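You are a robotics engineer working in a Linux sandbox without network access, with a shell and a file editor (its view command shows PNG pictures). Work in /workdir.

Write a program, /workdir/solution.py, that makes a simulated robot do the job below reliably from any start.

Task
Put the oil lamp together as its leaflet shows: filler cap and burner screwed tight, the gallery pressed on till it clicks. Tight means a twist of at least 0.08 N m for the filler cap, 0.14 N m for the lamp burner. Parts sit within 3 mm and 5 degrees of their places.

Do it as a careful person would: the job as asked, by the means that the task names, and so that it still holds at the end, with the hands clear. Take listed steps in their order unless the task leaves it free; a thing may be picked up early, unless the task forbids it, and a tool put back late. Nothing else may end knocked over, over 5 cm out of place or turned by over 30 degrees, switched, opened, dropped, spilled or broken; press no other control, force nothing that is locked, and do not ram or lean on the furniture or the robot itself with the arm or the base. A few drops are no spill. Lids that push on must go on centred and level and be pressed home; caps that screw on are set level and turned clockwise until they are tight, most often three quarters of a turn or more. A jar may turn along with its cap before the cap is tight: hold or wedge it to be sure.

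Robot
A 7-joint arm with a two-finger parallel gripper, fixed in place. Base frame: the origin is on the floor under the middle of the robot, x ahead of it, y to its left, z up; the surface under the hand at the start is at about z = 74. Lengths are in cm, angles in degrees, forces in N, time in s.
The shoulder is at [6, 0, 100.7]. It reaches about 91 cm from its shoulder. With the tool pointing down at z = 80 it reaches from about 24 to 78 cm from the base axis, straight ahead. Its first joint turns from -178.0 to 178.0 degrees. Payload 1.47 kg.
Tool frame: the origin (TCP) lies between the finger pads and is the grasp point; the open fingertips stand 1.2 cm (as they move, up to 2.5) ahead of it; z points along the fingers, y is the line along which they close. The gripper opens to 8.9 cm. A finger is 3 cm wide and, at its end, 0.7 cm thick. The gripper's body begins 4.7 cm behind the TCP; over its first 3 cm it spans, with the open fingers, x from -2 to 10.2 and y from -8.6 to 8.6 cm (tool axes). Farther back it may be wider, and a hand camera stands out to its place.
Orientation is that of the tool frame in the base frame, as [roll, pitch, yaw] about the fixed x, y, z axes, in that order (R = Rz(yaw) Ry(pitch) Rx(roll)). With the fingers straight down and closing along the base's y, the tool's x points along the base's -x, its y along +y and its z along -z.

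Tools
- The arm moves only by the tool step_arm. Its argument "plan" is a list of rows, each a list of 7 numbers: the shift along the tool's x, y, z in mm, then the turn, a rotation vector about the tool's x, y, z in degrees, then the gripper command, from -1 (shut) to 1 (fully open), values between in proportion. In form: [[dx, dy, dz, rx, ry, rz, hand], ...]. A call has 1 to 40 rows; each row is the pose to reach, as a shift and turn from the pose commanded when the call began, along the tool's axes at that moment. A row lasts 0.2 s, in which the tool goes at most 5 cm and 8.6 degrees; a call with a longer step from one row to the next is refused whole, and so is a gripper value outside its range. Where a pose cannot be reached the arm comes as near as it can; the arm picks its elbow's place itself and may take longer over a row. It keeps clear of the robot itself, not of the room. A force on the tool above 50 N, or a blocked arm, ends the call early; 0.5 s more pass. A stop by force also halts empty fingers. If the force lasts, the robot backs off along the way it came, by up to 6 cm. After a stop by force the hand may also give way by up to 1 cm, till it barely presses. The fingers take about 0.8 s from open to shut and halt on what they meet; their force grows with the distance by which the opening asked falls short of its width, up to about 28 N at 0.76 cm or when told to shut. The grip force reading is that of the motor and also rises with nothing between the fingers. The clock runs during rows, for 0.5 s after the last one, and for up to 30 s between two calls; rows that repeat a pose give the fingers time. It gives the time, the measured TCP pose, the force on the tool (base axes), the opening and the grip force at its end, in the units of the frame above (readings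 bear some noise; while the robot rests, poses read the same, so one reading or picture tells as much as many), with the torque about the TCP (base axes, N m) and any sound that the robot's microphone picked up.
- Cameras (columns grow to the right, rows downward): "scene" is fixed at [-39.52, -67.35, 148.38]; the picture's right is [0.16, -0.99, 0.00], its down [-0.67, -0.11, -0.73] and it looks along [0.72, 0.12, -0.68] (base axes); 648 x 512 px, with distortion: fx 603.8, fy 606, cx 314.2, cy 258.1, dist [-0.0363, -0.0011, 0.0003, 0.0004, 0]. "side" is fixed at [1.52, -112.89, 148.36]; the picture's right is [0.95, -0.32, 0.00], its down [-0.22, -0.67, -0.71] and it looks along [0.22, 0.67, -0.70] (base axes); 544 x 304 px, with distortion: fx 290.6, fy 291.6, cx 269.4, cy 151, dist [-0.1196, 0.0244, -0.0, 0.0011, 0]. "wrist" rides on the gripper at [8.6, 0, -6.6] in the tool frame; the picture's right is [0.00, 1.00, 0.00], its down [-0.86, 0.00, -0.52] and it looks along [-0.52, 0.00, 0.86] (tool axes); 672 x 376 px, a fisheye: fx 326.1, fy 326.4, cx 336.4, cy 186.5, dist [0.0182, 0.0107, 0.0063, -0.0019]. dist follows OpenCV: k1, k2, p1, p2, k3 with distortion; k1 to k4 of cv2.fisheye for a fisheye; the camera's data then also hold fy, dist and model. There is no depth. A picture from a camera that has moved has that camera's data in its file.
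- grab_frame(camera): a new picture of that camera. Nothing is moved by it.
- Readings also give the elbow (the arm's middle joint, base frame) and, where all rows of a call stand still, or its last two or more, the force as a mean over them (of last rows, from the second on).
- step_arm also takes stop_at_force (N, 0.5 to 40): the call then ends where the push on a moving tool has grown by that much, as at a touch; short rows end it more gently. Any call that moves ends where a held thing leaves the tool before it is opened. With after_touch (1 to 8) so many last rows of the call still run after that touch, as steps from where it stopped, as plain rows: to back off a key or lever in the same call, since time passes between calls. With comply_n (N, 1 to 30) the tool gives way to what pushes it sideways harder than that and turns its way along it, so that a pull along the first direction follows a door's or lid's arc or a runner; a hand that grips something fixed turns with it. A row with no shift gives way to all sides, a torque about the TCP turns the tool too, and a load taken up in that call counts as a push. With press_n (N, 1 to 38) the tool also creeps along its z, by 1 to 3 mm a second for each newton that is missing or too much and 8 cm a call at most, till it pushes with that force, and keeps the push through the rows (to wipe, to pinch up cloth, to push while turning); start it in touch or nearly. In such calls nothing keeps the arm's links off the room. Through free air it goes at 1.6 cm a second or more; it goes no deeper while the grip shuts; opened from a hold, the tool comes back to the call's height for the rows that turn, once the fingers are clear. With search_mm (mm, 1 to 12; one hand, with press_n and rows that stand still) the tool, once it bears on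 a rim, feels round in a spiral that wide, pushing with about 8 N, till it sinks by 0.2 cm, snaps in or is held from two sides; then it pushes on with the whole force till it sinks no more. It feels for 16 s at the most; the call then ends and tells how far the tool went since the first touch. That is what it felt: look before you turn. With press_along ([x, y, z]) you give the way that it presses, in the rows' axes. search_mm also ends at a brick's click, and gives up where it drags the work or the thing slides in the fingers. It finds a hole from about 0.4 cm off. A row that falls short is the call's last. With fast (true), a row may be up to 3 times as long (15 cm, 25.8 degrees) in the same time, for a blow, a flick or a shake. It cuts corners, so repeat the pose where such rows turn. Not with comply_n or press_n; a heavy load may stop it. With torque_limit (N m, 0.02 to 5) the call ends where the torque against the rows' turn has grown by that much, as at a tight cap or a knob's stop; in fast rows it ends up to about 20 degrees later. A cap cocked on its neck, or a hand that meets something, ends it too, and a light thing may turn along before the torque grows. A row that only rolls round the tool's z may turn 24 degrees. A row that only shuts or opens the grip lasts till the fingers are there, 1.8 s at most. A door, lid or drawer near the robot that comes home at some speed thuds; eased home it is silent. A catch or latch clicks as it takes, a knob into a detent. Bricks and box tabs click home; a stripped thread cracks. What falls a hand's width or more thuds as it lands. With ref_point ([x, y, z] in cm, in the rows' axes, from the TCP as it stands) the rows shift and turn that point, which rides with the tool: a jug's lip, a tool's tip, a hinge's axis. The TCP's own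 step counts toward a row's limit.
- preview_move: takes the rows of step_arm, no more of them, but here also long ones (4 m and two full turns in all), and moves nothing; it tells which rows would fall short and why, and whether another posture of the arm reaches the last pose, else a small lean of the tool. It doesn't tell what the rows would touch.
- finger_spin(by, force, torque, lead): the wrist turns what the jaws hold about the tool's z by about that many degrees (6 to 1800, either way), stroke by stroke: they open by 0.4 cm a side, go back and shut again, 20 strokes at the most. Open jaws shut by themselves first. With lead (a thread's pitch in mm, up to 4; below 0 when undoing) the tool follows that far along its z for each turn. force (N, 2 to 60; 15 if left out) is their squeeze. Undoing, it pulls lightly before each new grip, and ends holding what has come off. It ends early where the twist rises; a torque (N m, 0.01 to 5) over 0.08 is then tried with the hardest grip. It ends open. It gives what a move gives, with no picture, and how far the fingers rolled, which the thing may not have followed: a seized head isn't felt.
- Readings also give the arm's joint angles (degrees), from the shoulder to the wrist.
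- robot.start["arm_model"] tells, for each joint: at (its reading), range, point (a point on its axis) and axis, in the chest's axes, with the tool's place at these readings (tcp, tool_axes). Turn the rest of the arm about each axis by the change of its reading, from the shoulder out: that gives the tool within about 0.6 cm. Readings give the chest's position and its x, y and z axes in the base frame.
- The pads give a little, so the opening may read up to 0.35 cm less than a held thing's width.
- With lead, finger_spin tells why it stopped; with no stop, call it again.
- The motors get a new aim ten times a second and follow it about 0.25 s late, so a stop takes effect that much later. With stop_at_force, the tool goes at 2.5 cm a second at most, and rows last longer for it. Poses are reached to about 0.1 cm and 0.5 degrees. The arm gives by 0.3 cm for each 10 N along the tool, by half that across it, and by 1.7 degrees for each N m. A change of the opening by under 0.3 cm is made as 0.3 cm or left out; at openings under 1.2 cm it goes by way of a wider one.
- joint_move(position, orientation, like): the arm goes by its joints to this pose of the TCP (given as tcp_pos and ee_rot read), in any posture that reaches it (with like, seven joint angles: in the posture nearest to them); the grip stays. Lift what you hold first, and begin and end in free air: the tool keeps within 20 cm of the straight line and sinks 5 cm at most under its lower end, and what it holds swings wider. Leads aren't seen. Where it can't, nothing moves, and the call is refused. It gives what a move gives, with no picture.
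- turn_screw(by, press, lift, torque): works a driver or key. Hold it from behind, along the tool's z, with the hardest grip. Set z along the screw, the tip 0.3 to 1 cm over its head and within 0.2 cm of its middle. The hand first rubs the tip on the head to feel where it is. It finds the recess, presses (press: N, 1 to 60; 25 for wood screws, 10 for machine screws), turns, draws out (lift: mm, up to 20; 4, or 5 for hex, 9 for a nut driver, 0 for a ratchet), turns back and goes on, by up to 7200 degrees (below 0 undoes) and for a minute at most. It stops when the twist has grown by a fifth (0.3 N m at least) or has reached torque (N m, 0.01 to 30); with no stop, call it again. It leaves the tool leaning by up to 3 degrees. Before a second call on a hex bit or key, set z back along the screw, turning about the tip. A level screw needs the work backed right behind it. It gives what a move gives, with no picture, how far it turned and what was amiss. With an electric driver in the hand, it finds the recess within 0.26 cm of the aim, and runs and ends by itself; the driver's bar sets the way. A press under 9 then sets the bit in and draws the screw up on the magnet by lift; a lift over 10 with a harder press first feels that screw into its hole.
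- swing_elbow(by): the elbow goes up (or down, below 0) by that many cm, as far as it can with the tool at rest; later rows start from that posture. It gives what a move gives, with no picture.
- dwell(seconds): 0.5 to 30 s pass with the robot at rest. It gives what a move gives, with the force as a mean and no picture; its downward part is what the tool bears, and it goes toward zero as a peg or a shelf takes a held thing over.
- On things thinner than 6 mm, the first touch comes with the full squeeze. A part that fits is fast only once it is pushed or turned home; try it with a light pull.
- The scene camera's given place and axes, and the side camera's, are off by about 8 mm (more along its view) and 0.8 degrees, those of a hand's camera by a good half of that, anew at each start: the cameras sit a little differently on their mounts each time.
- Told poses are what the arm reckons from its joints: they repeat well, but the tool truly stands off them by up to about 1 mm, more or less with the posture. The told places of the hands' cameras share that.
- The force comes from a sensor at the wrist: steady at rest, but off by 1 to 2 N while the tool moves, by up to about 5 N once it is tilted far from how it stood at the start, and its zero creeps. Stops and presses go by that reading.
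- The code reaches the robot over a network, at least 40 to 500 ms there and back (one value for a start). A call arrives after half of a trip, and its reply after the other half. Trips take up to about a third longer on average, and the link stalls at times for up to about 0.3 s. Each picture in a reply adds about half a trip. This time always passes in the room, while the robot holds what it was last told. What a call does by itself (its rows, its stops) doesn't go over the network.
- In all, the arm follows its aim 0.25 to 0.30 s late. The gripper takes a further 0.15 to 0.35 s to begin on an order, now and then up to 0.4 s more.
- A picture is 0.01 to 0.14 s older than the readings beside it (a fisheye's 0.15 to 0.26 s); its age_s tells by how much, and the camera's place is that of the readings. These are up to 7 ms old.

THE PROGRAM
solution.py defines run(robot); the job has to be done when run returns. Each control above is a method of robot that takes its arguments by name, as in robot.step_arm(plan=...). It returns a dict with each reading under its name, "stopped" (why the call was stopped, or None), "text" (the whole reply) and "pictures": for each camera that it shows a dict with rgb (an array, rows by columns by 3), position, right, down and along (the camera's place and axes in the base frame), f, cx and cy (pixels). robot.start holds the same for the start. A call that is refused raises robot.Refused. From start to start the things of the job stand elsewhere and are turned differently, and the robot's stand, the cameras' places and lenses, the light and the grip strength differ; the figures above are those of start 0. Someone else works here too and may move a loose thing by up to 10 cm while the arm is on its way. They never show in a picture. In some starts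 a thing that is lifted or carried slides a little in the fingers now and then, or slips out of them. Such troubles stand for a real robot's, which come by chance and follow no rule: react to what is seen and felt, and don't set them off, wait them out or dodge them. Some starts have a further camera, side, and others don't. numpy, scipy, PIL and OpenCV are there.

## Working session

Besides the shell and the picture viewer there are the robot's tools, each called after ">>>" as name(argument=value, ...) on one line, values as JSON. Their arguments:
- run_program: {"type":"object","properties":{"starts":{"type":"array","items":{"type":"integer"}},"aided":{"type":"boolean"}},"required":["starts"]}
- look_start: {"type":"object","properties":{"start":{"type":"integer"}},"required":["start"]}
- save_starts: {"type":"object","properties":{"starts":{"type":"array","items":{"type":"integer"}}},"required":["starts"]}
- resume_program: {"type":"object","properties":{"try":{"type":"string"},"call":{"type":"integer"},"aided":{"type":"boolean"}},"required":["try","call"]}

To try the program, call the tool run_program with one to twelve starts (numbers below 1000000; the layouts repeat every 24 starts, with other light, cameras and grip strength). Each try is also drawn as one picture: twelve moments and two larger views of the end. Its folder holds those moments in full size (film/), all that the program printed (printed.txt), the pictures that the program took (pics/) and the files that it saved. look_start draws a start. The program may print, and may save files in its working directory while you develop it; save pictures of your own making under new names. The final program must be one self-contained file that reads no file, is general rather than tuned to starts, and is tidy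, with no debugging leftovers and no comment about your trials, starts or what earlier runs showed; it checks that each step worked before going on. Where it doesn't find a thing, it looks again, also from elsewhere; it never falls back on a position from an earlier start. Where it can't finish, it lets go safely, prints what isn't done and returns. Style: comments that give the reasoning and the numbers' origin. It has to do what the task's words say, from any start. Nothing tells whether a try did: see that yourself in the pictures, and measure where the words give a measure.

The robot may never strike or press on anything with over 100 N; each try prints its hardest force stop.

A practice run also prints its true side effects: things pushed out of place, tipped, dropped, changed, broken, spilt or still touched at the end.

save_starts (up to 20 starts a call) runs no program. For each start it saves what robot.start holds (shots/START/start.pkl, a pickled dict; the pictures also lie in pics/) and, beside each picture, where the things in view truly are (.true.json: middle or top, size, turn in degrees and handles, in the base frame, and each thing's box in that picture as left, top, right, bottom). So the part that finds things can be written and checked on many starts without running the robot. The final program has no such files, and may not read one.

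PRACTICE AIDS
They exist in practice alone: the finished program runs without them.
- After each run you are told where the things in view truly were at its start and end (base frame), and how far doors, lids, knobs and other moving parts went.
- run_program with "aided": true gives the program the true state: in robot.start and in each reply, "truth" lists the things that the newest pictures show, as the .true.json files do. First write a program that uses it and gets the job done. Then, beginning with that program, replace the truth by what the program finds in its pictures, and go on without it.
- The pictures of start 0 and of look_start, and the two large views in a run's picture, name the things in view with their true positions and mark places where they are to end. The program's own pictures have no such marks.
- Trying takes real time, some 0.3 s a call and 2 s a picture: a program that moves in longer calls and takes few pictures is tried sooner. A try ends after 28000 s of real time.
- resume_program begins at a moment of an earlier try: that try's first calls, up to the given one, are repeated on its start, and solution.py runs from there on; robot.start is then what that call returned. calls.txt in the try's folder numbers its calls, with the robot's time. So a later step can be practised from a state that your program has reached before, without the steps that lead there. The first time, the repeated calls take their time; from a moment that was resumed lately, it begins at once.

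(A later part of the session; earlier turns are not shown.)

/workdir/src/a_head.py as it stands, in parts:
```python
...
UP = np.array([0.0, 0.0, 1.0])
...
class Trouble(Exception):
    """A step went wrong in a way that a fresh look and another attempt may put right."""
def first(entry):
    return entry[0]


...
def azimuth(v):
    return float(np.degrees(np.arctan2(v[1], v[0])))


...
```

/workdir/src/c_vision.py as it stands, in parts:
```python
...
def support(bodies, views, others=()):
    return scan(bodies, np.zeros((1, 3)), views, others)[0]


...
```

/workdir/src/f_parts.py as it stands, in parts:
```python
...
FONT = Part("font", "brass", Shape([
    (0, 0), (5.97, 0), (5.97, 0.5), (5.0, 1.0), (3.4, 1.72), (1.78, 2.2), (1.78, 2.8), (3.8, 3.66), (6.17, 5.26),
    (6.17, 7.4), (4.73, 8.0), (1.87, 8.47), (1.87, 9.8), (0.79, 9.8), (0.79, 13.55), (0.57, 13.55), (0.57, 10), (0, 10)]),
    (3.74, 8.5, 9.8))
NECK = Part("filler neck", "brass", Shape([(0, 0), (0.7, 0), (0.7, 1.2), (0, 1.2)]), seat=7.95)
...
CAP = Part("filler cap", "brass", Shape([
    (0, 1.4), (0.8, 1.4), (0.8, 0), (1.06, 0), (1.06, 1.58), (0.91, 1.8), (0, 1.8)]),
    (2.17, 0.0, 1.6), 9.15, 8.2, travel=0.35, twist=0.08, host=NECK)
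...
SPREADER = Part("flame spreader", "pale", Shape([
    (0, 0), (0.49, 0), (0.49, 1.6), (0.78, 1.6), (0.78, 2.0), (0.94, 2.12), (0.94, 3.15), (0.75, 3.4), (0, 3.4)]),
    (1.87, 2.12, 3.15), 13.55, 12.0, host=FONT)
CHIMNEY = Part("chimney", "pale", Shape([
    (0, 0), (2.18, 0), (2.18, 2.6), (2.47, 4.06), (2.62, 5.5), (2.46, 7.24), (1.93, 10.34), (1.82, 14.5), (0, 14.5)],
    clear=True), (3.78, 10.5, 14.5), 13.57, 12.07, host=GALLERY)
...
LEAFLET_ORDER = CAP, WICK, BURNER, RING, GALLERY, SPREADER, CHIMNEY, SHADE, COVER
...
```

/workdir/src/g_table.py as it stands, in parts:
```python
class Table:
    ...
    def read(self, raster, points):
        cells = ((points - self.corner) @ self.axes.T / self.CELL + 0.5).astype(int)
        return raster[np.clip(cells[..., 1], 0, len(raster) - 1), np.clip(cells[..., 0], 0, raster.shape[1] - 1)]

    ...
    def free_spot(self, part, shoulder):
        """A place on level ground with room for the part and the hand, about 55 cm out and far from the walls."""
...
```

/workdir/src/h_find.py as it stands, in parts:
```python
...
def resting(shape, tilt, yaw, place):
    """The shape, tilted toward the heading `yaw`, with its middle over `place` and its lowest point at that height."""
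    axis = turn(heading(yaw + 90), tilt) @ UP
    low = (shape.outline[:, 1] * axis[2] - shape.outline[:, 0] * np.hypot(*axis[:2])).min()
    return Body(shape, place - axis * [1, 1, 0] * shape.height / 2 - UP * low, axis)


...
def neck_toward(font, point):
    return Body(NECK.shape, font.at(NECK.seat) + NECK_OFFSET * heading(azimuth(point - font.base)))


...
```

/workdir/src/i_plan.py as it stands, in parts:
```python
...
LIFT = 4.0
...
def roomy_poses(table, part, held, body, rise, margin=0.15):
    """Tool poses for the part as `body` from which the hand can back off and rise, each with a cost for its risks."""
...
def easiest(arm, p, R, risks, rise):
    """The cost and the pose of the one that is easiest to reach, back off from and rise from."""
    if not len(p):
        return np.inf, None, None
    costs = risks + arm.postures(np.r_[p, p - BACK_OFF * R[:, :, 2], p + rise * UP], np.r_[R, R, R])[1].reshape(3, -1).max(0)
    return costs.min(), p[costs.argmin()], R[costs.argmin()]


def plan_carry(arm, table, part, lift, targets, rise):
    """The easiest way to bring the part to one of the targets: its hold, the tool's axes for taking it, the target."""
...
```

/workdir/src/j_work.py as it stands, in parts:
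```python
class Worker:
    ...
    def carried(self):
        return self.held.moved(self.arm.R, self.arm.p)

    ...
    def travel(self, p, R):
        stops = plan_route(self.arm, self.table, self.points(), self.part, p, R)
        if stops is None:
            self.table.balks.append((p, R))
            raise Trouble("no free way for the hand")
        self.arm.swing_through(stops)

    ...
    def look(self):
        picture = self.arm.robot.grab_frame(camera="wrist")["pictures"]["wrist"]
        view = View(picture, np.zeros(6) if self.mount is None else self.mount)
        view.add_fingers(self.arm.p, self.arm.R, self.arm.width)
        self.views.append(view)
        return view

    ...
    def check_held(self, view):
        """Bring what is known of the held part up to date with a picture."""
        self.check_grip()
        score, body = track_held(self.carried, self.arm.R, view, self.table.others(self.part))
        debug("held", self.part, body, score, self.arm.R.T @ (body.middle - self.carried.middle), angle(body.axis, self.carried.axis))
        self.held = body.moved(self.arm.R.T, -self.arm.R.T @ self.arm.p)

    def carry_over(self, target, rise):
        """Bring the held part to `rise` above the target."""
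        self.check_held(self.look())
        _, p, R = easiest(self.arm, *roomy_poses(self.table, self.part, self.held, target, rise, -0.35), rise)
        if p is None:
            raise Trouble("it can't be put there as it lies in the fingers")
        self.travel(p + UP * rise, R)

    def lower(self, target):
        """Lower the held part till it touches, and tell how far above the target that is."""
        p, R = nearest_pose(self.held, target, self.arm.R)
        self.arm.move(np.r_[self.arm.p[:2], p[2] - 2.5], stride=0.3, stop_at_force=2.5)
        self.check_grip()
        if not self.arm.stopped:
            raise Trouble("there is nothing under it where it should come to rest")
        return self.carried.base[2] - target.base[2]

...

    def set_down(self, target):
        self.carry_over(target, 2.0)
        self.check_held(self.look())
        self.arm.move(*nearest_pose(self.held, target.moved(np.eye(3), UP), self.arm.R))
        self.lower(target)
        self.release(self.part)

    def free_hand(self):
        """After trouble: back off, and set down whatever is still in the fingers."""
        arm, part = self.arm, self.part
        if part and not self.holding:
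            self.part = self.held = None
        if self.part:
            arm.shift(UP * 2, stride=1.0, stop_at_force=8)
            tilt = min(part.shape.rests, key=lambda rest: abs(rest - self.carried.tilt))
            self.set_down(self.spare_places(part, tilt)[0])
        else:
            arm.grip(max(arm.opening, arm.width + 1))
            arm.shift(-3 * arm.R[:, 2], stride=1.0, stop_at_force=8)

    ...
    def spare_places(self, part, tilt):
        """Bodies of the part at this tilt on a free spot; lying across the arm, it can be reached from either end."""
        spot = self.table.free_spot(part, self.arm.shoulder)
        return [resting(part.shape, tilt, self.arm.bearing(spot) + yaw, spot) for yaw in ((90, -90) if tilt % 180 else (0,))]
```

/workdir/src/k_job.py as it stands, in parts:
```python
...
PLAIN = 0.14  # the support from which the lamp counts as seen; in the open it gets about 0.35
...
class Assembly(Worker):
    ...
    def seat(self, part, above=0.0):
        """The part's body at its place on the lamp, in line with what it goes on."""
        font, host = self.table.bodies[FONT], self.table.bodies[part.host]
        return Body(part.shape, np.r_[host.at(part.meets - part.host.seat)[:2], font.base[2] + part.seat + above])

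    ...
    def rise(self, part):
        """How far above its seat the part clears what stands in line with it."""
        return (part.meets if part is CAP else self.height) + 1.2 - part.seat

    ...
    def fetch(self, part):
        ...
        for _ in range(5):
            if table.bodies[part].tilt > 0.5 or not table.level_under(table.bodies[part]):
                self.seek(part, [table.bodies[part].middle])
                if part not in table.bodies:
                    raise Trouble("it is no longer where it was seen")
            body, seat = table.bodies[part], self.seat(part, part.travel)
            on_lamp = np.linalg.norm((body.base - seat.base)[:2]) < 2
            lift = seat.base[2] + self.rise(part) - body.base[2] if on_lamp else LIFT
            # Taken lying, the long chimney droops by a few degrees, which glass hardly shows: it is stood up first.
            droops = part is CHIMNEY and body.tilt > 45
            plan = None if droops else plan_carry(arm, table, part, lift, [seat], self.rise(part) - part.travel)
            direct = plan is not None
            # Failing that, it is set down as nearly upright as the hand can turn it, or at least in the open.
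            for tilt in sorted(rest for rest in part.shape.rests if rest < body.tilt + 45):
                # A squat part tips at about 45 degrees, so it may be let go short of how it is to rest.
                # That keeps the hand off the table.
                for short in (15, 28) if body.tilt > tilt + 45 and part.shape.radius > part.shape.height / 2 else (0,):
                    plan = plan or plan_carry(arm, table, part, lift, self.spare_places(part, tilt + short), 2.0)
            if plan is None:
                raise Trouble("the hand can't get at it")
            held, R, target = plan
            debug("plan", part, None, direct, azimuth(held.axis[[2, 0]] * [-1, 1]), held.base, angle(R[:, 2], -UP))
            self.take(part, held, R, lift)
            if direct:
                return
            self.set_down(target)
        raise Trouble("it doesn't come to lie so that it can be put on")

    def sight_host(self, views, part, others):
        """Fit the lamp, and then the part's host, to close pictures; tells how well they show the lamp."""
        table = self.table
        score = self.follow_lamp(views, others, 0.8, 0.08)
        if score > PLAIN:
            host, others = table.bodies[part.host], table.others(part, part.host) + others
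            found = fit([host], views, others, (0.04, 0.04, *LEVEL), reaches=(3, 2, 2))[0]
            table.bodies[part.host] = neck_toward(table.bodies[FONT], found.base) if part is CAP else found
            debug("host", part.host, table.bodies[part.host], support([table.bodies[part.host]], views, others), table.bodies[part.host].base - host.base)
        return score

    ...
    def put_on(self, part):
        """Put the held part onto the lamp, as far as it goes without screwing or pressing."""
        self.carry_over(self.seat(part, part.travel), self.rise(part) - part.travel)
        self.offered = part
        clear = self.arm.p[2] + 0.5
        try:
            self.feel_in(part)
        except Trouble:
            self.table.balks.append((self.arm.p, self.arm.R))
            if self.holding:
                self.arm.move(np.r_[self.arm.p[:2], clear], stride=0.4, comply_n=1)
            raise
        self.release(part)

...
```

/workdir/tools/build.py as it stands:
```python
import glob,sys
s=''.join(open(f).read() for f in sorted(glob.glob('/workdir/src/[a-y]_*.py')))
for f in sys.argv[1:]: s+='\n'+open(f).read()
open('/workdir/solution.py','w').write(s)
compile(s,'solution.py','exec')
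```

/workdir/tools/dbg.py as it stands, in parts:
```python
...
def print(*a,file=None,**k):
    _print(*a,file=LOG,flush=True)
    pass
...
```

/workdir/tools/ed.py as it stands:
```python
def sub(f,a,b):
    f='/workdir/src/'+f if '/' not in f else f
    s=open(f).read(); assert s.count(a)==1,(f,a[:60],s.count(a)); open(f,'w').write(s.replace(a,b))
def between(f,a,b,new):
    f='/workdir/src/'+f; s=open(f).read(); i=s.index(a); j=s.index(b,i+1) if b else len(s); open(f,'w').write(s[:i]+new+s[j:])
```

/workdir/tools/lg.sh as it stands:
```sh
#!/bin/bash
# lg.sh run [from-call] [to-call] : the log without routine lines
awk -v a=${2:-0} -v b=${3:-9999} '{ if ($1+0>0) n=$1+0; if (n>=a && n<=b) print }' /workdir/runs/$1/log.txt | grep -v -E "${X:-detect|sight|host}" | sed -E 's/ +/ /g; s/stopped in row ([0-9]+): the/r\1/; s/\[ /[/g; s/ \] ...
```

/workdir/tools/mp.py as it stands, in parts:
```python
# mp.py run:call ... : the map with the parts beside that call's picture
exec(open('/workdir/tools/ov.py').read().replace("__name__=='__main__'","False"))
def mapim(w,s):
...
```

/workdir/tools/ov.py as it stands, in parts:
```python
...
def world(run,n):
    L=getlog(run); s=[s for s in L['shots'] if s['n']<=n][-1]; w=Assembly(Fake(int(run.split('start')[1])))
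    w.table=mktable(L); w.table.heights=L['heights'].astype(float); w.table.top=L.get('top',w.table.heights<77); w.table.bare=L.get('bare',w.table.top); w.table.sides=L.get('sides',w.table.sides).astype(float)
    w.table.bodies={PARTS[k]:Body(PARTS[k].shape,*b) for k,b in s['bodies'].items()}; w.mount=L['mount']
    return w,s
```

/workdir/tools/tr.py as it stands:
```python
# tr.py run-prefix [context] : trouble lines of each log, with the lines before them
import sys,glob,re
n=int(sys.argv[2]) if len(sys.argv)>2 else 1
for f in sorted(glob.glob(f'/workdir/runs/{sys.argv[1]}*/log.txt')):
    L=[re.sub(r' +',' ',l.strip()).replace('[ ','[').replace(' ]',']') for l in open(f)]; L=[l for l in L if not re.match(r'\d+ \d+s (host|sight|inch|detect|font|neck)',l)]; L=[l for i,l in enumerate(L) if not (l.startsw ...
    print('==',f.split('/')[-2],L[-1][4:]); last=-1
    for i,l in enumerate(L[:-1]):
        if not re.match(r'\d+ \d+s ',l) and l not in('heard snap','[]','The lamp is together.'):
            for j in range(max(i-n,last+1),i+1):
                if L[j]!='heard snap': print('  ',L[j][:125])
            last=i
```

```bash
cd /workdir; python3 tools/tr.py 037 2
```

```text
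== 037_start120 411 calls 72 pics 1306 s real 168 cpu
== 037_start124 403 calls 73 pics 1111 s real 92 cpu
   384 712s held spreader e[0.08 -0. 0.08] tilt 3/2 T[-0.05 0.06 -0.08] 0.21 [0.02 -0.02 -0.08] 3.67
   386 716s lower spreader e[0.11 0.03 0.1] tilt 0/5 1.50 [-1. -0.6 0.4] stopped in row 3: the force on
   flame spreader: it doesn't go onto its place
   390 721s held spreader e[0.05 0.08 0.03] tilt 0/5 T[0.01 -0.02 -0.1] 0.18 [0.01 0.01 -0.03] 0.31
   flame spreader: it can't be put there as it lies in the fingers
   392 724s held spreader e[0.01 0.04 0.08] tilt 2/5 T[-0.06 -0.02 -0.07] 0.19 [-0.02 -0.01 0.04] 1.39
   flame spreader: it can't be put there as it lies in the fingers
   394 727s held spreader e[0.03 -0.01 0.13] tilt 2/5 T[-0.12 0.02 -0.07] 0.19 [-0.03 0.02 0.05] 0.11
   flame spreader: it can't be put there as it lies in the fingers
   396 729s held spreader e[-0.07 -0.06 0.14] tilt 2/5 T[-0.16 -0. 0.03] 0.19 [-0.04 -0.02 0.08] 0.80
   flame spreader: it can't be put there as it lies in the fingers
   398 732s held spreader e[0.01 -0.07 0.15] tilt 2/5 T[-0.15 0.05 -0.02] 0.19 [0.01 0.01 -0.04] 0.35
   flame spreader: it can't be put there as it lies in the fingers
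   400 735s held spreader e[-0.08 -0.09 0.14] tilt 3/5 T[-0.17 0.01 0.05] 0.19 [-0.04 -0.01 0.08] 0.82
   Not done: flame spreader, chimney, shade, dust cover
== 037_start125 445 calls 83 pics 1351 s real 178 cpu
   112 185s plan wick True 0.00 [0. 0. 3.76] 0.00
   118 197s hover wick e[-3.47 8.12 -0.02] tilt 0/0 0.00
   wick: it is no longer where it was seen
== 037_start127 441 calls 82 pics 1261 s real 181 cpu
== 037_start128 426 calls 80 pics 1185 s real 162 cpu
== 037_start129 576 calls 114 pics 1662 s real 203 cpu
   356 668s held spreader e[0.22 -0.05 0.33] tilt 0/9 T[0.4 -0.01 -0.02] 0.25 [-0. 0.01 -0.01] 0.37
   358 671s lower spreader e[0.29 0.02 0.25] tilt 0/9 1.85 [-1.4 0.1 1.] stopped in row 2: the force on
   flame spreader: it doesn't go onto its place
== 037_start131 435 calls 81 pics 1352 s real 182 cpu
== 037_start134 416 calls 71 pics 1321 s real 166 cpu
== 037_start137 529 calls 97 pics 1428 s real 177 cpu
   317 541s plan spreader True 0.00 [0. 0. 4.53] 0.00
   322 562s hover spreader e[1.78 -10.57 0.9] tilt 0/77 0.00
   flame spreader: it is no longer where it was seen
== 037_start138 505 calls 96 pics 1458 s real 248 cpu
== 037_start142 425 calls 77 pics 1472 s real 206 cpu
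== 037_start143 381 calls 67 pics 1250 s real 152 cpu
```

```bash
cd /workdir; X=detect tools/lg.sh 037_start124 290 392 | cut -c1-135
```

```text
291 566s press gallery 10 [0.03 -0.04 0.05] 3.97 [-0.6 0.2 8.5] 
292 568s press gallery 16 [0.04 -0.05 0.01] 4.00 [-0.8 1.2 15.6] 
 heard snap
293 571s press gallery 22 [0.02 -0.04 -0.04] 3.68 [-1.5 1.6 21.7] snap
297 578s sight font e[0.08 -0.1 -0.03] tilt 0/0 0.35 [-0.01 -0.01 -0.]
297 578s host burner e[0.07 -0.06 -0.] tilt 0/0 0.19 [0.01 0. -0.]
297 578s sits gallery e[0.07 -0.05 -0.09] tilt 0/0 0.30 [0.01 0. -0.08] 0.28 1
310 599s inspect spreader e[0.03 0.01 0.03] tilt 78/77 0.28
310 599s plan spreader True -70.00 [3.68 0. 3.] 7.63
314 612s hover spreader e[0.02 0.06 0.03] tilt 78/77 0.28
317 618s grip spreader 1.83
319 620s held spreader e[-0.03 -0.01 0.01] tilt 78/78 T[0. 0.03 -0.01] 0.23 [-0. -0.01 0.] 0.05
329 638s held spreader e[0.1 0.04 0.08] tilt 3/1 T[-0.04 0.04 -0.12] 0.18 [0.02 0.04 -0.07] 2.83
329 638s sight font e[-0. -0.21 -0.02] tilt 0/0 0.28 [-0.08 -0.11 0.]
329 638s host font e[-0. -0.21 -0.02] tilt 0/0 0.00 [0. 0. 0.]
332 642s held spreader e[0.17 0.11 0.04] tilt 1/3 T[0.04 0.04 -0.19] 0.18 [0.03 -0. -0.09] 1.34
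332 642s sight font e[0.01 -0.22 -0.02] tilt 0/0 0.29 [0.02 -0.01 0.]
332 642s host font e[0.01 -0.22 -0.02] tilt 0/0 0.00 [0. 0. 0.]
334 645s lower spreader e[0.18 0.08 0.] tilt 0/5 1.60 [-0.6 -0.3 0.6] r3 force on
336 647s held spreader e[0.12 0.08 0.04] tilt 1/5 T[0.02 0.03 -0.14] 0.19 [-0.03 0.02 0.06] 0.56
336 647s sight font e[-0.03 -0.23 -0.02] tilt 0/0 0.28 [-0.04 -0.01 0.]
336 647s host font e[-0.03 -0.23 -0.02] tilt 0/0 0.03 [-0. 0. -0.]
338 651s lower spreader e[0.06 0.03 0.03] tilt 0/5 1.63 [-0.9 -0.5 0.5] r3 force on
340 652s held spreader e[0.22 0.07 0.08] tilt 0/5 T[0.01 0.11 -0.22] 0.17 [0.04 0.01 -0.09] 0.10
340 652s sight font e[-0.04 -0.22 -0.02] tilt 0/0 0.28 [-0.01 0.01 0.]
340 652s host font e[0.01 -0.25 -0.02] tilt 0/0 0.06 [0.04 -0.03 -0.]
342 656s lower spreader e[0.15 0.07 0.08] tilt 0/5 1.68 [-1. -0.8 0.8] r3 force on
344 658s held spreader e[0.14 0.06 0.09] tilt 1/5 T[-0.02 0.06 -0.17] 0.16 [-0. 0.01 0.] 0.49
344 658s sight font e[0.01 -0.25 -0.02] tilt 0/0 0.27 [0.01 -0. 0.]
344 658s host font e[0.07 -0.27 -0.02] tilt 0/0 0.07 [0.05 -0.02 -0.]
346 662s lower spreader e[0.16 0.05 0.06] tilt 0/6 1.55 [-1.1 0. 0.2] r4 force on
348 663s held spreader e[0.08 0.01 0.03] tilt 1/6 T[0. 0.05 -0.07] 0.19 [-0.05 0. 0.1] 0.40
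348 663s sight font e[0.07 -0.27 -0.02] tilt 0/0 0.27 [0. 0.01 0.]
348 663s host font e[0.07 -0.28 -0.02] tilt 0/0 0.05 [0.01 -0.02 0.]
350 667s lower spreader e[0.09 -0.06 0.09] tilt 0/5 1.58 [-0.8 -0.6 0.1] r3 force on
352 669s held spreader e[0.12 0.04 0.07] tilt 1/5 T[-0.02 0.05 -0.13] 0.20 [0.01 -0.01 -0.03] 0.56
352 669s sight font e[0.06 -0.31 -0.02] tilt 0/0 0.27 [-0.01 -0.03 0.]
352 669s host font e[0.06 -0.31 -0.02] tilt 0/0 0.00 [0. 0. 0.]
354 673s lower spreader e[0.12 0. 0.1] tilt 0/6 1.50 [-0.9 -0.3 0.3] r3 force on
356 674s held spreader e[0.08 -0.01 0.09] tilt 0/6 T[-0.06 0.07 -0.08] 0.20 [-0.02 -0.01 0.02] 0.18
356 674s sight font e[0.09 -0.29 -0.02] tilt 0/0 0.28 [0.02 0.02 0.]
356 674s host font e[0.12 -0.31 -0.02] tilt 0/0 0.10 [0.04 -0.01 -0.]
358 678s lower spreader e[0.07 -0.03 0.1] tilt 0/6 1.70 [-0.9 -0.2 0.2] r3 force on
360 680s held spreader e[0.03 -0.01 0.08] tilt 1/6 T[-0.07 0.03 -0.05] 0.20 [-0.03 -0.02 0.06] 0.31
360 680s sight font e[0.12 -0.29 -0.02] tilt 0/0 0.27 [-0.01 0.01 0.]
360 680s host font e[0.11 -0.33 -0.02] tilt 0/0 0.16 [-0.01 -0.04 0.]
362 683s lower spreader e[-0.04 -0.05 0.06] tilt 0/6 1.55 [-1. -0.2 0.6] r3 force on
364 685s held spreader e[0.03 -0.01 0.05] tilt 1/6 T[-0.04 0.03 -0.04] 0.21 [-0.01 0.01 0.01] 1.03
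364 685s sight font e[0.11 -0.34 -0.02] tilt 0/0 0.27 [-0. -0.01 0.]
364 685s host font e[0.11 -0.35 -0.02] tilt 0/0 0.04 [0. -0.01 0.]
366 689s lower spreader e[0.01 -0.06 0.07] tilt 0/6 1.67 [-1.1 -0.8 1.1] r3 force on
368 690s held spreader e[0.02 -0.02 0.12] tilt 0/6 T[-0.1 0.03 -0.05] 0.21 [0.01 -0.01 -0.02] 0.28
368 690s sight font e[0.02 -0.32 -0.02] tilt 0/0 0.29 [0.02 0.03 0.]
368 690s host font e[0.02 -0.32 -0.02] tilt 0/0 0.00 [0. 0. 0.]
370 694s lower spreader e[0.06 -0.07 0.09] tilt 0/6 1.48 [-0.9 -0.5 0.3] r4 force on
372 696s held spreader e[0.04 -0.05 0.09] tilt 0/6 T[-0.08 0.07 -0.03] 0.21 [-0. -0. 0.01] 0.21
372 696s sight font e[0.03 -0.31 -0.02] tilt 0/0 0.30 [0.01 0.02 0.]
372 696s host font e[0.03 -0.31 -0.02] tilt 0/0 0.00 [0. 0. 0.]
374 700s lower spreader e[0.07 -0.01 0.11] tilt 0/6 1.70 [-0.8 -0.6 0.8] r3 force on
376 701s held spreader e[0.05 -0.12 0.04] tilt 4/6 T[-0.06 0.12 0.03] 0.19 [-0.02 0.02 0.04] 4.09
376 701s sight font e[-0. -0.35 -0.02] tilt 0/0 0.26 [-0.04 -0.04 0.]
376 701s host font e[-0.01 -0.34 -0.02] tilt 0/0 -0.00 [-0. 0.01 -0.]
378 705s lower spreader e[-0.05 -0.13 0.06] tilt 0/2 1.65 [-1.1 -0.3 0.9] r3 force on
380 706s held spreader e[-0. -0.09 0.09] tilt 1/2 T[-0.11 0.06 0.03] 0.19 [0.01 0.01 -0.04] 0.51
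380 706s sight font e[0.04 -0.34 -0.02] tilt 0/0 0.31 [0.04 0.01 -0.]
380 706s host font e[0.04 -0.34 -0.02] tilt 0/0 0.00 [0. 0. 0.]
382 710s lower spreader e[0. -0.05 0.11] tilt 0/2 1.71 [-0.8 -0.4 0.5] r3 force on
384 712s held spreader e[0.08 -0. 0.08] tilt 3/2 T[-0.05 0.06 -0.08] 0.21 [0.02 -0.02 -0.08] 3.67
384 712s sight font e[0.02 -0.33 -0.02] tilt 0/0 0.31 [-0.02 0.01 0.]
384 712s host font e[0.02 -0.33 -0.02] tilt 0/0 0.00 [0. 0. 0.]
386 716s lower spreader e[0.11 0.03 0.1] tilt 0/5 1.50 [-1. -0.6 0.4] r3 force on
flame spreader: it doesn't go onto its place
390 721s held spreader e[0.05 0.08 0.03] tilt 0/5 T[0.01 -0.02 -0.1] 0.18 [0.01 0.01 -0.03] 0.31
flame spreader: it can't be put there as it lies in the fingers
392 724s held spreader e[0.01 0.04 0.08] tilt 2/5 T[-0.06 -0.02 -0.07] 0.19 [-0.02 -0.01 0.04] 1.39
flame spreader: it can't be put there as it lies in the fingers
```

```bash
cd /workdir; X="detect|sight|host" tools/lg.sh 037_start129 270 420 | cut -c1-135
```

```text
283 557s inspect spreader e[0.02 0.03 -0.01] tilt 69/70 0.26
283 557s plan spreader True 60.00 [-3.48 0. 3.42] 9.44
288 572s hover spreader e[0.01 0.06 -0.01] tilt 69/70 0.29
291 578s grip spreader 1.85
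293 580s held spreader e[0.02 -0.07 -0.] tilt 73/73 T[0.07 -0.03 -0.01] 0.38 [0. -0.02 -0.] 3.48
299 591s held spreader e[-0.02 0.05 0.1] tilt 3/4 T[0.08 -0.05 -0.07] 0.30 [0.06 0. 0.12] 2.72
302 595s held spreader e[0.18 0.05 0.28] tilt 8/1 T[0.33 -0.09 0.01] 0.28 [0.26 -0. 0.09] 8.15
304 599s lower spreader e[0.26 -0.02 0.28] tilt 0/8 1.88 [-1.3 0.3 1.5] r3 force on
306 600s held spreader e[0.24 -0.04 0.31] tilt 1/8 T[0.39 -0.03 0.] 0.23 [0.01 0.01 0.01] 0.60
308 604s lower spreader e[0.24 -0.04 0.25] tilt 0/8 1.85 [-1.5 0.3 1.4] r2 force on
310 606s held spreader e[0.29 -0.05 0.29] tilt 0/8 T[0.41 -0.03 0.05] 0.23 [0. 0. 0.] 0.35
312 610s lower spreader e[0.23 -0.06 0.26] tilt 0/8 1.86 [-1.8 0.3 1.3] r3 force on
314 611s held spreader e[0.23 -0.07 0.28] tilt 0/8 T[0.37 0.01 0.01] 0.24 [-0. -0.02 -0.] 0.18
316 615s lower spreader e[0.3 -0.02 0.25] tilt 0/8 1.85 [-1.3 0. 1.5] r3 force on
318 616s held spreader e[0.28 0. 0.28] tilt 0/8 T[0.39 -0.07 0.04] 0.24 [0. 0.02 0.] 0.40
320 620s lower spreader e[0.26 0.01 0.26] tilt 0/9 1.86 [-1.5 -0.1 1.4] r3 force on
322 622s held spreader e[0.22 -0.06 0.26] tilt 0/9 T[0.35 -0. 0.02] 0.24 [-0. 0. -0.] 0.24
324 625s lower spreader e[0.21 -0.02 0.23] tilt 0/8 1.83 [-1.6 0.1 1.3] r3 force on
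326 627s held spreader e[0.21 -0. 0.28] tilt 0/8 T[0.35 -0.05 -0.01] 0.25 [0.01 0.01 0.01] 0.21
328 630s lower spreader e[0.23 -0.01 0.25] tilt 0/9 1.85 [-1.7 -0.2 1.6] r2 force on
330 632s held spreader e[0.21 0.04 0.27] tilt 1/9 T[0.33 -0.09 -0.02] 0.24 [-0.01 -0.01 -0.02] 0.39
332 636s lower spreader e[0.23 -0. 0.22] tilt 0/8 1.83 [-1.5 0.2 0.7] r3 force on
334 637s held spreader e[0.26 -0.02 0.26] tilt 0/8 T[0.36 -0.05 0.05] 0.24 [0.01 0.01 0.01] 0.10
336 641s lower spreader e[0.29 -0.03 0.28] tilt 0/8 1.88 [-0.7 -0.2 0.8] r3 force on
338 643s held spreader e[0.25 0.01 0.25] tilt 0/8 T[0.34 -0.08 0.04] 0.23 [-0.01 -0.03 -0.01] 0.20
340 647s lower spreader e[0.23 0.02 0.28] tilt 0/8 1.98 [-1.2 -0.2 1.7] r2 force on
342 648s held spreader e[0.22 0.03 0.3] tilt 0/9 T[0.36 -0.09 -0.02] 0.26 [0.01 0. 0.02] 0.11
345 654s lower spreader e[0.31 0.03 0.28] tilt 0/8 1.78 [-1. 0. 1.2] r3 force on
347 655s held spreader e[0.3 -0.03 0.29] tilt 0/8 T[0.41 -0.05 0.06] 0.27 [0. 0.03 0.01] 0.36
349 659s lower spreader e[0.24 -0.04 0.3] tilt 0/9 2.00 [-1.3 0.2 1.7] r3 force on
351 661s held spreader e[0.21 -0. 0.3] tilt 0/9 T[0.36 -0.05 -0.02] 0.26 [-0. -0.02 -0.] 0.22
354 666s lower spreader e[0.25 0.03 0.28] tilt 0/9 1.88 [-1.4 0. 1.2] r2 force on
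356 668s held spreader e[0.22 -0.05 0.33] tilt 0/9 T[0.4 -0.01 -0.02] 0.25 [-0. 0.01 -0.01] 0.37
358 671s lower spreader e[0.29 0.02 0.25] tilt 0/9 1.85 [-1.4 0.1 1.] r2 force on
flame spreader: it doesn't go onto its place
362 676s held spreader e[0.28 0.04 0.26] tilt 0/9 T[0.36 -0.11 0.05] 0.26 [0.02 -0. 0.02] 0.19
373 696s held spreader e[0.2 0.09 0.44] tilt 1/8 T[0.47 -0.09 -0.11] 0.17 [-0.02 0.01 -0.02] 1.23
417 766s plan spreader True 0.00 [0. 0. 4.53] 0.00
```

```bash
cd /workdir; export OMP_NUM_THREADS=1 OPENBLAS_NUM_THREADS=1; cat tools/ov.py; python3 tools/ov.py 037_start124:332:f 037_start129:302:f
```

```text
# usage: ov.py run:call[:half] ...   overlay of the fitted bodies on the program's pictures
exec(open('/workdir/tools/dev.py').read())
PARTS={p.name:p for p in (FONT,NECK,*LEAFLET_ORDER)}
def mktable(L): return Table(L['corner']-np.array([-75.,15])@L['axes'],azimuth(L['axes'][1]))
def getlog(run,cache={}):
    if run not in cache: cache[run]=pickle.load(open(glob.glob(f'/workdir/runs/{run}/log.pkl')[0],'rb'))
    return cache[run]
if __name__=='__main__' and sys.argv[0].endswith('ov.py'):
  ims=[]; N=int(os.environ.get('N',420))
  for a in sys.argv[1:]:
    run,n,*half=a.split(':'); L=getlog(run); s=[s for s in L['shots'] if s['n']<=int(n)][-1]; v=mkview(s,L['mount'])
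    B={k:Body(PARTS[k].shape,*b) for k,b in s['bodies'].items()}
    for tag,k,b,ax in s['marks'][::-1]: B[k]=Body(PARTS[k].shape,b,ax)
    if half and half[0]=='f': 
        im=s['pic']['rgb'][:,:,::-1].copy()
        for b in B.values():
            for x,y in v.outline(b,without(B.values(),b))[1]: im[int(round(y)),int(round(x))]=(255,0,255)
        ims.append(im); continue
    m=[x for x in s['marks'] if x[0] not in('sight','host')][0]; c=B[m[1]]
    ims.append(crop(v,list(B.values()),c.middle-c.axis*c.shape.height*0.3,float(half[0]) if half else 1.6*c.shape.bound+0.5,n=N,draw=not os.environ.get('RAW')))
    print(a,'cam heading',round(azimuth(s['R'][:,0])),'tilt',round(angle(s['R'][:,2],-UP)))
  mont(ims,int(os.environ.get('C',3)),1,'/workdir/v/a.png')
def scene(run,n0,n1):
    L=getlog(run); S=[s for s in L['shots'] if n0<=s['n']<=n1]; V=[mkview(s,L['mount']) for s in S]
    C=mktable(L); C.heights=L['heights'].astype(float); C.top=C.bare=C.heights<77; T={}
    for s in S: T.update(s['truth'])
    return L,S,V,C,T
class Fake:
    def __init__(s,n): s.start=pickle.load(open(f'/workdir/shots/{n%24}/start.pkl','rb'))
def debug(*a): pass
def world(run,n):
    L=getlog(run); s=[s for s in L['shots'] if s['n']<=n][-1]; w=Assembly(Fake(int(run.split('start')[1])))
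    w.table=mktable(L); w.table.heights=L['heights'].astype(float); w.table.top=L.get('top',w.table.heights<77); w.table.bare=L.get('bare',w.table.top); w.table.sides=L.get('sides',w.table.sides).astype(float)
    w.table.bodies={PARTS[k]:Body(PARTS[k].shape,*b) for k,b in s['bodies'].items()}; w.mount=L['mount']
    return w,s
```

View /workdir/v/a.png

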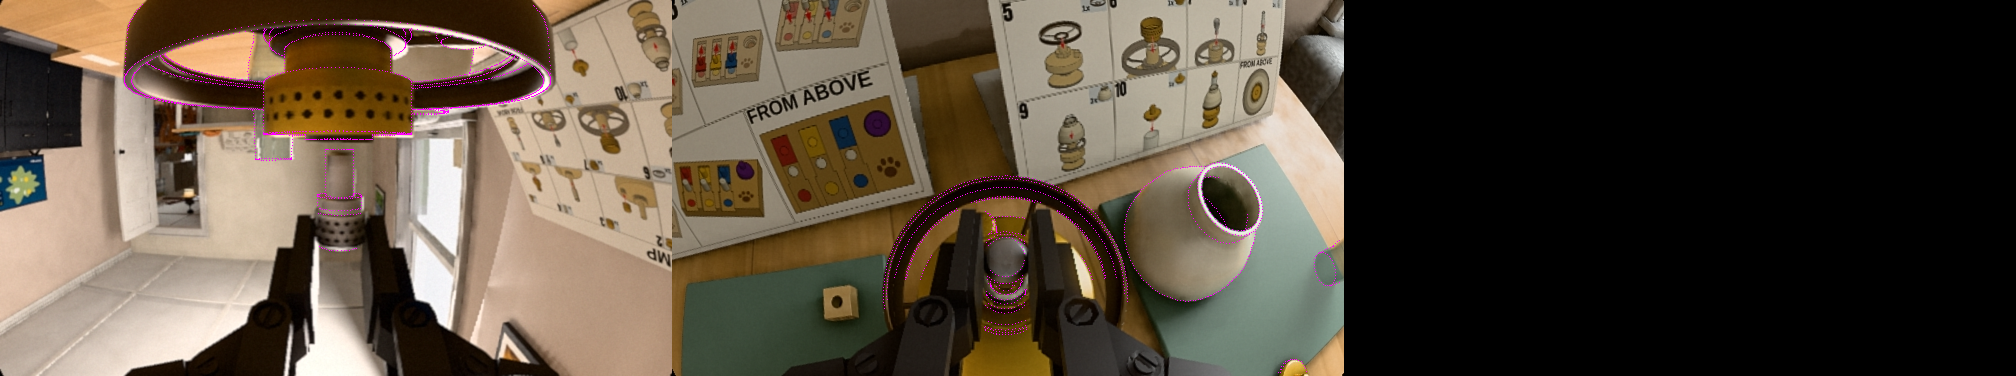

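```bash
cd /workdir; cat > tools/pitch.py <<'EOF'
import glob,re,sys
for f in sorted(glob.glob('/workdir/runs/03[0-9]*/log.txt')+glob.glob('/workdir/runs/0[4-9][0-9]*/log.txt')):
    if f.split('/')[-2][:3]<sys.argv[1]: continue
    L=open(f).read().split('\n'); out=[]
    for i,l in enumerate(L):
        m=re.match(r' *(\d+) +\d+s plan (\w+) (True|False) (-?[\d.]+)',l)
        if m and (abs(float(m[4]))>25 or m[3]=='False'):
            n=0; tr=''
            for k in L[i+1:]:
                if ' plan ' in k: break
                if f'lower {m[2]}' in k: n+=1
                if re.match(r'[a-z]',k): tr='!'
            out.append(f"{m[2]}{'' if m[3]=='True' else '(set)'}:{float(m[4]):.0f}x{n}{tr}")
    if out: print(f.split('/')[-2],*out)
EOF
python3 tools/pitch.py 030
```

```text
031_start50 gallery:60x0! gallery:60x1 shade:70x1
031_start53 shade:60x1
031_start57 spreader:60x1 shade:60x1
031_start59 shade:60x1
031_start66 cap(set):150x0 cap:70x1
032_start60 shade:60x1
032_start61 shade:60x1
032_start62 spreader(set):70x0!
032_start63 shade:60x1
032_start66 cap(set):150x0 cap:70x1
033_start56 shade:60x4
033_start62 spreader(set):50x0 shade:60x1
033_start64 shade:60x3
033_start66 cap(set):150x0 cap:70x2 shade:60x1
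033_start67 shade:60x1
033_start68 shade:60x1
033_start69 cap(set):150x0 cap(set):150x0 cap(set):90x0! cap(set):90x0! cap(set):90x0! cap(set):90x0!
033_start71 wick:70x0!
034_start48 wick:70x1 chimney:50x14! shade:60x12
034_start49 shade:60x2
034_start51 shade:60x4
034_start58 shade:70x1
034_start69 cap(set):150x0 cap:50x1 shade:60x1
034_start71 wick:70x1 shade:60x1
034_start77 shade:60x0! shade:60x0!
034_start78 shade:60x1
035_start101 shade:60x1
035_start102 shade:60x1
035_start105 spreader:60x1 shade:60x14! shade:70x1
035_start113 cap(set):80x0 shade:60x2
035_start114 cap(set):150x0 cap(set):150x0 cap(set):150x0 cap:70x1 shade:60x1
035_start117 cap(set):150x0 cap:50x1 shade:60x1
035_start118 cap(set):150x0 cap(set):80x0
035_start96 wick:70x1 chimney(set):50x0 shade:60x2
037_start120 wick:70x1 chimney(set):50x0 shade:60x1
037_start124 spreader:-70x14!
037_start125 shade:60x1
037_start127 shade:60x1
037_start128 shade:60x2
037_start129 spreader:60x14! shade:60x1
037_start131 shade:60x1
037_start134 spreader(set):50x0 shade:60x1
037_start137 cap(set):80x0 spreader:70x1 shade:60x1
037_start138 cap(set):150x0 cap(set):150x0 cap:-30x1 shade:60x2
037_start142 cap(set):150x0 cap:-40x2 shade:60x1
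037_start143 wick:70x1 shade:60x1
```

```bash
cd /workdir; python3 - <<'EOF'
import glob,re,numpy as np,collections
S=collections.defaultdict(list)
for f in glob.glob('/workdir/runs/03[4-7]*/log.txt'):
    for l in open(f):
        m=re.match(r' *\d+ +\d+s host (\w+) (e|at)\[([^\]]*)\] tilt \S+ (\S+) \[([^\]]*)\]',l)
        if m:
            e=np.array(m[3].split(),float); d=np.array(m[5].split(),float)
            S[m[1]].append((float(m[4]),np.linalg.norm(e[:2]) if m[2]=='e' else 0,np.linalg.norm((e-d)[:2]) if m[2]=='e' else 0,np.linalg.norm(d)))
for k,v in S.items():
    v=np.array(v); print(k,len(v),'support pct',np.percentile(v[:,0],[5,25,50,75]).round(2))
    for lo,hi in((-1,.1),(.1,.2),(.2,1)):
        w=v[(v[:,0]>lo)&(v[:,0]<=hi)]
        if len(w): print('    ',lo,hi,len(w),'err after',w[:,1].mean().round(3),'before',w[:,2].mean().round(3),'move',w[:,3].mean().round(3))
EOF
```

```text
neck 115 support pct [0.   0.   0.05 0.15]
     -1 0.1 73 err after 0.0 before 0.0 move 0.005
     0.1 0.2 35 err after 0.0 before 0.0 move 0.018
     0.2 1 7 err after 0.0 before 0.0 move 0.037
font 298 support pct [0.18 0.31 0.34 0.36]
     -1 0.1 14 err after 0.296 before 0.289 move 0.013
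     0.1 0.2 5 err after 0.135 before 0.125 move 0.011
     0.2 1 279 err after 0.085 before 0.086 move 0.015
burner 208 support pct [0.14 0.18 0.2  0.23]
     0.1 0.2 114 err after 0.074 before 0.074 move 0.013
     0.2 1 94 err after 0.062 before 0.065 move 0.013
gallery 107 support pct [0.   0.14 0.2  0.24]
     -1 0.1 16 err after 0.058 before 0.058 move 0.001
     0.1 0.2 41 err after 0.078 before 0.079 move 0.016
     0.2 1 50 err after 0.107 before 0.105 move 0.017
ring 57 support pct [0.11 0.26 0.33 0.35]
     -1 0.1 3 err after 0.2 before 0.189 move 0.012
     0.1 0.2 7 err after 0.259 before 0.244 move 0.032
     0.2 1 47 err after 0.097 before 0.09 move 0.031
chimney 119 support pct [0.11 0.15 0.18 0.2 ]
     -1 0.1 5 err after 0.119 before 0.124 move 0.016
     0.1 0.2 101 err after 0.111 before 0.109 move 0.021
     0.2 1 13 err after 0.143 before 0.138 move 0.014
```

```bash
cd /workdir; cat > /tmp/e.py <<'EOF'
exec(open('/workdir/tools/ed.py').read())
f='k_job.py'
sub(f,'''            # Taken lying, the long chimney droops by a few degrees, which glass hardly shows: it is stood up first.
            droops = part is CHIMNEY and body.tilt > 45
            plan = None if droops else plan_carry(arm, table, part, lift, [seat], self.rise(part) - part.travel)
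''','''            # Taken lying, the chimney droops and the spreader's head hides its stem: the camera can't tell how they lean.
            blind = part in (CHIMNEY, SPREADER) and body.tilt > 45
            plan = None if blind else plan_carry(arm, table, part, lift, [seat], self.rise(part) - part.travel)
''')
sub(f,'''            self.set_down(target)
''','''            self.set_down([target])
''')
sub(f,'''            table.bodies[part.host] = neck_toward(table.bodies[FONT], found.base) if part is CAP else found
''','''            if support([found], views, others) > 0.7 * PLAIN:
                table.bodies[part.host] = neck_toward(table.bodies[FONT], found.base) if part is CAP else found
''')
sub(f,'''self.carry_over(self.seat(part, part.travel), self.rise''','''self.carry_over([self.seat(part, part.travel)], self.rise''')
f='j_work.py'
between(f,'    def carry_over(','    def lower(','''    def carry_over(self, targets, rise):
        """Bring the held part to `rise` above the first of the targets at which the hand has room, and return that."""
        self.check_held(self.look())
        for target in targets:
            _, p, R = easiest(self.arm, *roomy_poses(self.table, self.part, self.held, target, rise, -0.35), rise)
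            if p is not None:
                self.travel(p + UP * rise, R)
                return target
        raise Trouble("it can't be put there as it lies in the fingers")

''')
sub(f,'''    def set_down(self, target):
        self.carry_over(target, 2.0)
''','''    def set_down(self, targets):
        target = self.carry_over(targets, 2.0)
''')
sub(f,'''            tilt = min(part.shape.rests, key=lambda rest: abs(rest - self.carried.tilt))
            self.set_down(self.spare_places(part, tilt)[0])
''','''            # Upright is best; some holds only allow it to be laid down much as it was found.
            self.set_down([place for tilt in sorted(part.shape.rests) for place in self.spare_places(part, tilt)])
''')
EOF
python3 /tmp/e.py && python3 tools/build.py tools/dbg.py && python3 - <<'EOF'
exec(open('/workdir/tools/dev.py').read())
for p in LEAFLET_ORDER: print(p.name,sorted(p.shape.rests))
EOF
```

```text
filler cap [0, 90, 180]
wick [0, 90, 180]
burner [0, 81, 109, 180]
shade ring [0, 9, 90, 180]
gallery [0, 60, 90, 180]
flame spreader [0, 78, 90, 180]
chimney [0, 85, 95, 180]
shade [0, 102, 118, 180]
dust cover [0, 44, 132, 164]
```

```bash
cd /workdir; ls -d runs/*_start* | wc -l; for f in runs/0[23]*/log.txt; do grep -H -E "slipped|no longer where it was seen" $f | sed -E 's#runs/##; s#/log.txt##' | uniq -c | head -3; done | cut -c1-110
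```

```text
113
      1 023_start1:filler cap: it is no longer where it was seen
      3 025_start1:gallery: it slipped out of the fingers
      1 025_start10:gallery: it is no longer where it was seen
      1 025_start3:burner: it slipped out of the fingers
      3 025_start3:gallery: it slipped out of the fingers
      1 026_start0:filler cap: it slipped out of the fingers
      2 026_start0:chimney: it is no longer where it was seen
      1 026_start17:filler cap: it slipped out of the fingers
      2 026_start4:flame spreader: it is no longer where it was seen
      1 027_start0:gallery: it slipped out of the fingers
      1 027_start0:chimney: it is no longer where it was seen
      1 027_start4:wick: it is no longer where it was seen
      1 031_start50:gallery: it slipped out of the fingers
      1 031_start53:shade ring: it is no longer where it was seen
      1 032_start60:wick: it is no longer where it was seen
      1 032_start66:flame spreader: it is no longer where it was seen
      1 033_start56:filler cap: it is no longer where it was seen
      1 034_start51:gallery: it slipped out of the fingers
      1 034_start69:wick: it is no longer where it was seen
      1 034_start77:burner: it slipped out of the fingers
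      1 034_start78:wick: it is no longer where it was seen
      1 035_start101:dust cover: it slipped out of the fingers
      1 035_start102:shade ring: it slipped out of the fingers
      1 035_start105:shade ring: it slipped out of the fingers
      1 035_start117:gallery: it slipped out of the fingers
      1 037_start125:wick: it is no longer where it was seen
      1 037_start137:flame spreader: it is no longer where it was seen
```

```bash
cd /workdir; for r in 035_start101 035_start102 035_start105 035_start117 034_start51 034_start77; do echo == $r; n=$(grep -n "slipped" runs/$r/log.txt | head -1 | cut -d: -f1); sed -n "$((n-4)),$((n+40))p" runs/$r/log.txt | grep -v -E "sight|host|font|neck" | sed -E 's/ +/ /g' | awk '{print} / plan /&&NR>4{exit}' | cut -c1-130; done
```

```text
== 035_start101
 jm [ 29.84 -15.5 -34.09 145.48 5.92 -12.76 -14.67] [ 34. -15.9 -34.4 144.5 22.6 -12.9 -29.3] None
675 1102s hover cover e[-0.01 0.09 -0. ] tilt 0/0 0.41
678 1107s grip cover 1.37
 stopped 679 stopped in row 5: the held thing left the tool; the commanded pose is now the measured one
dust cover: it slipped out of the fingers
720 1160s detect cover e[ 0.04 -0.03 0. ] tilt 0/0 0.47
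720 1160s plan cover True 10.00 [-0.73 0. 3.97] 10.00
== 035_start102
227 388s plan ring True 0.00 [ 0. -6.77 3.69] 10.91
231 400s hover ring e[-0.01 0.03 -0.01] tilt 11/11 0.25
234 406s grip ring 0.48
 stopped 235 stopped in row 5: the held thing left the tool; the commanded pose is now the measured one
shade ring: it slipped out of the fingers
277 465s detect ring e[0.07 0.09 0.09] tilt 0/0 0.36
289 483s inspect ring e[0.06 0.1 0.08] tilt 0/0 0.35
289 483s plan ring True 0.00 [ 0. -6.77 3.69] 0.39
== 035_start105
212 404s plan ring True 0.00 [0. 6.77 3.69] 13.28
217 419s hover ring e[-0.1 -0.02 -0.04] tilt 13/13 0.36
220 425s grip ring 0.36
 stopped 221 stopped in row 5: the held thing left the tool; the commanded pose is now the measured one
shade ring: it slipped out of the fingers
263 489s detect ring e[-0.03 -0.04 -0.05] tilt 13/12 0.35
276 528s inspect ring e[-0.05 -0.05 -0.04] tilt 12/12 0.35
276 528s plan ring True 0.00 [0. 6.77 3.69] 12.32
== 035_start117
380 690s grip gallery 5.08
382 692s held gallery e[-0.05 0.05 0.01] tilt 1/0 T[-0.07 -0.01 -0.03] 0.36 [-0.01 -0.05 -0. ] 0.71
 heard thud
 jm [-45.87 26.09 0.05 91.01 1.45 52.98 -6.99] [-44.5 26.1 -1.6 91. 2.3 53. -7.5] the held thing left the tool; the commanded pose
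gallery: it slipped out of the fingers
428 754s detect gallery e[ 0.04 0.11 -0.02] tilt 0/0 0.42
428 754s plan gallery True 10.00 [-0.36 0. 3.19] 10.00
== 034_start51
295 467s plan gallery True 10.00 [-0.36 0. 3.19] 10.00
300 474s hover gallery e[-0.04 0.1 -0.02] tilt 0/0 0.37
303 480s grip gallery 5.07
 stopped 304 stopped in row 5: the held thing left the tool; the commanded pose is now the measured one
gallery: it slipped out of the fingers
346 534s plan gallery True 10.00 [-0.36 0. 3.19] 10.00
== 034_start77
234 394s grip burner 2.97
236 396s held burner e[ 0.01 0.03 -0.01] tilt 22/21 T[ 0.01 -0.03 0.01] 0.31 [-0. 0.02 -0. ] 1.36
 heard thud
 jm [ 18.79 -2.75 0.02 129.48 -5.1 43.27 20.46] [ 17. -2.7 1.8 129.3 -5. 43.3 20.4] the held thing left the tool; the commanded po
burner: it slipped out of the fingers
295 476s inspect burner e[ 0.06 0.11 -0.05] tilt 17/18 0.37
295 476s plan burner True -10.00 [0.64 0. 4.38] 7.77
```

```bash
cd /workdir; export OMP_NUM_THREADS=1 OPENBLAS_NUM_THREADS=1; cat > tools/rests.py <<'EOF'
exec(open('/workdir/tools/ov.py').read().replace("__name__=='__main__'","False"))
import time
names=sys.argv[1:]
for part in LEAFLET_ORDER:
    if names and not any(n in part.name for n in names): continue
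    w,s=world('037_start131',100); t=w.table; arm=w.arm
    k=LEAFLET_ORDER.index(part); w.lamp=[FONT,NECK,*LEAFLET_ORDER[:k]]
    for p in LEAFLET_ORDER[:k]: t.bodies[p]=w.seat(p)
    spot=t.free_spot(part,arm.shoulder)
    for rest in sorted(part.shape.rests):
        if rest==0: continue
        out=[]
        for yaw in ((0,90,180) if rest%180 else (0,)):
            body=t.bodies[part]=resting(part.shape,rest,yaw,spot); seat=w.seat(part,part.travel)
            blind = part in (CHIMNEY, SPREADER) and body.tilt > 45
            plan=None if blind else plan_carry(arm,t,part,LIFT,[seat],w.rise(part)-part.travel); how='direct'
            for tilt in sorted(r for r in part.shape.rests if r<body.tilt+45):
                for short in (15, 28) if body.tilt > tilt + 45 and part.shape.radius > part.shape.height / 2 else (0,):
                    if not plan: plan=plan_carry(arm,t,part,LIFT,w.spare_places(part,tilt+short),2.0); how=f'to {tilt}+{short}'
            out.append(f"{how}@{azimuth(plan[0].axis[[2,0]]*[-1,1]):.0f}" if plan else 'NONE')
        print(part.name,rest,out,flush=True)
EOF
(python3 tools/rests.py cap wick burner ring > /tmp/r1.txt 2>&1 &) ; python3 tools/rests.py gallery spreader chimney shade cover > /tmp/r2.txt 2>&1; sleep 5; cat /tmp/r1.txt /tmp/r2.txt
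```

```text
filler cap 90 ['to 0+28@90', 'direct@-30', 'to 0+28@70']
filler cap 180 ['to 90+15@150']
wick 90 ['direct@70', 'direct@50', 'direct@70']
wick 180 ['direct@0']
burner 81 ['direct@70', 'direct@40', 'direct@50']
burner 109 ['to 0+28@100', 'direct@70', 'to 0+15@90']
burner 180 ['NONE']
shade ring 9 ['direct@0', 'direct@0', 'direct@0']
shade ring 90 ['direct@50', 'direct@30', 'direct@50']
shade ring 180 ['NONE']
shade ring 9 ['direct@0', 'direct@0', 'direct@0']
shade ring 90 ['direct@50', 'direct@30', 'direct@50']
shade ring 180 ['NONE']
gallery 60 ['direct@70', 'direct@20', 'direct@-40']
gallery 90 ['direct@-60', 'direct@50', 'direct@70']
gallery 180 ['to 60+15@-120']
flame spreader 78 ['to 78+0@90', 'to 0+0@-20', 'to 0+0@60']
flame spreader 90 ['to 78+0@110', 'to 0+0@-30', 'to 78+0@-80']
flame spreader 180 ['to 180+0@140']
chimney 85 ['to 0+0@-70', 'to 0+0@-30', 'to 0+0@-70']
chimney 95 ['to 85+0@120', 'to 0+0@60', 'to 85+0@80']
chimney 180 ['to 85+0@-120']
shade 102 ['to 0+15@-90', 'direct@60', 'direct@70']
shade 118 ['NONE', 'direct@-60', 'to 0+15@80']
shade 180 ['NONE']
dust cover 44 ['direct@60', 'direct@10', 'direct@-30']
dust cover 132 ['NONE', 'NONE', 'NONE']
dust cover 164 ['NONE', 'NONE', 'NONE']
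```

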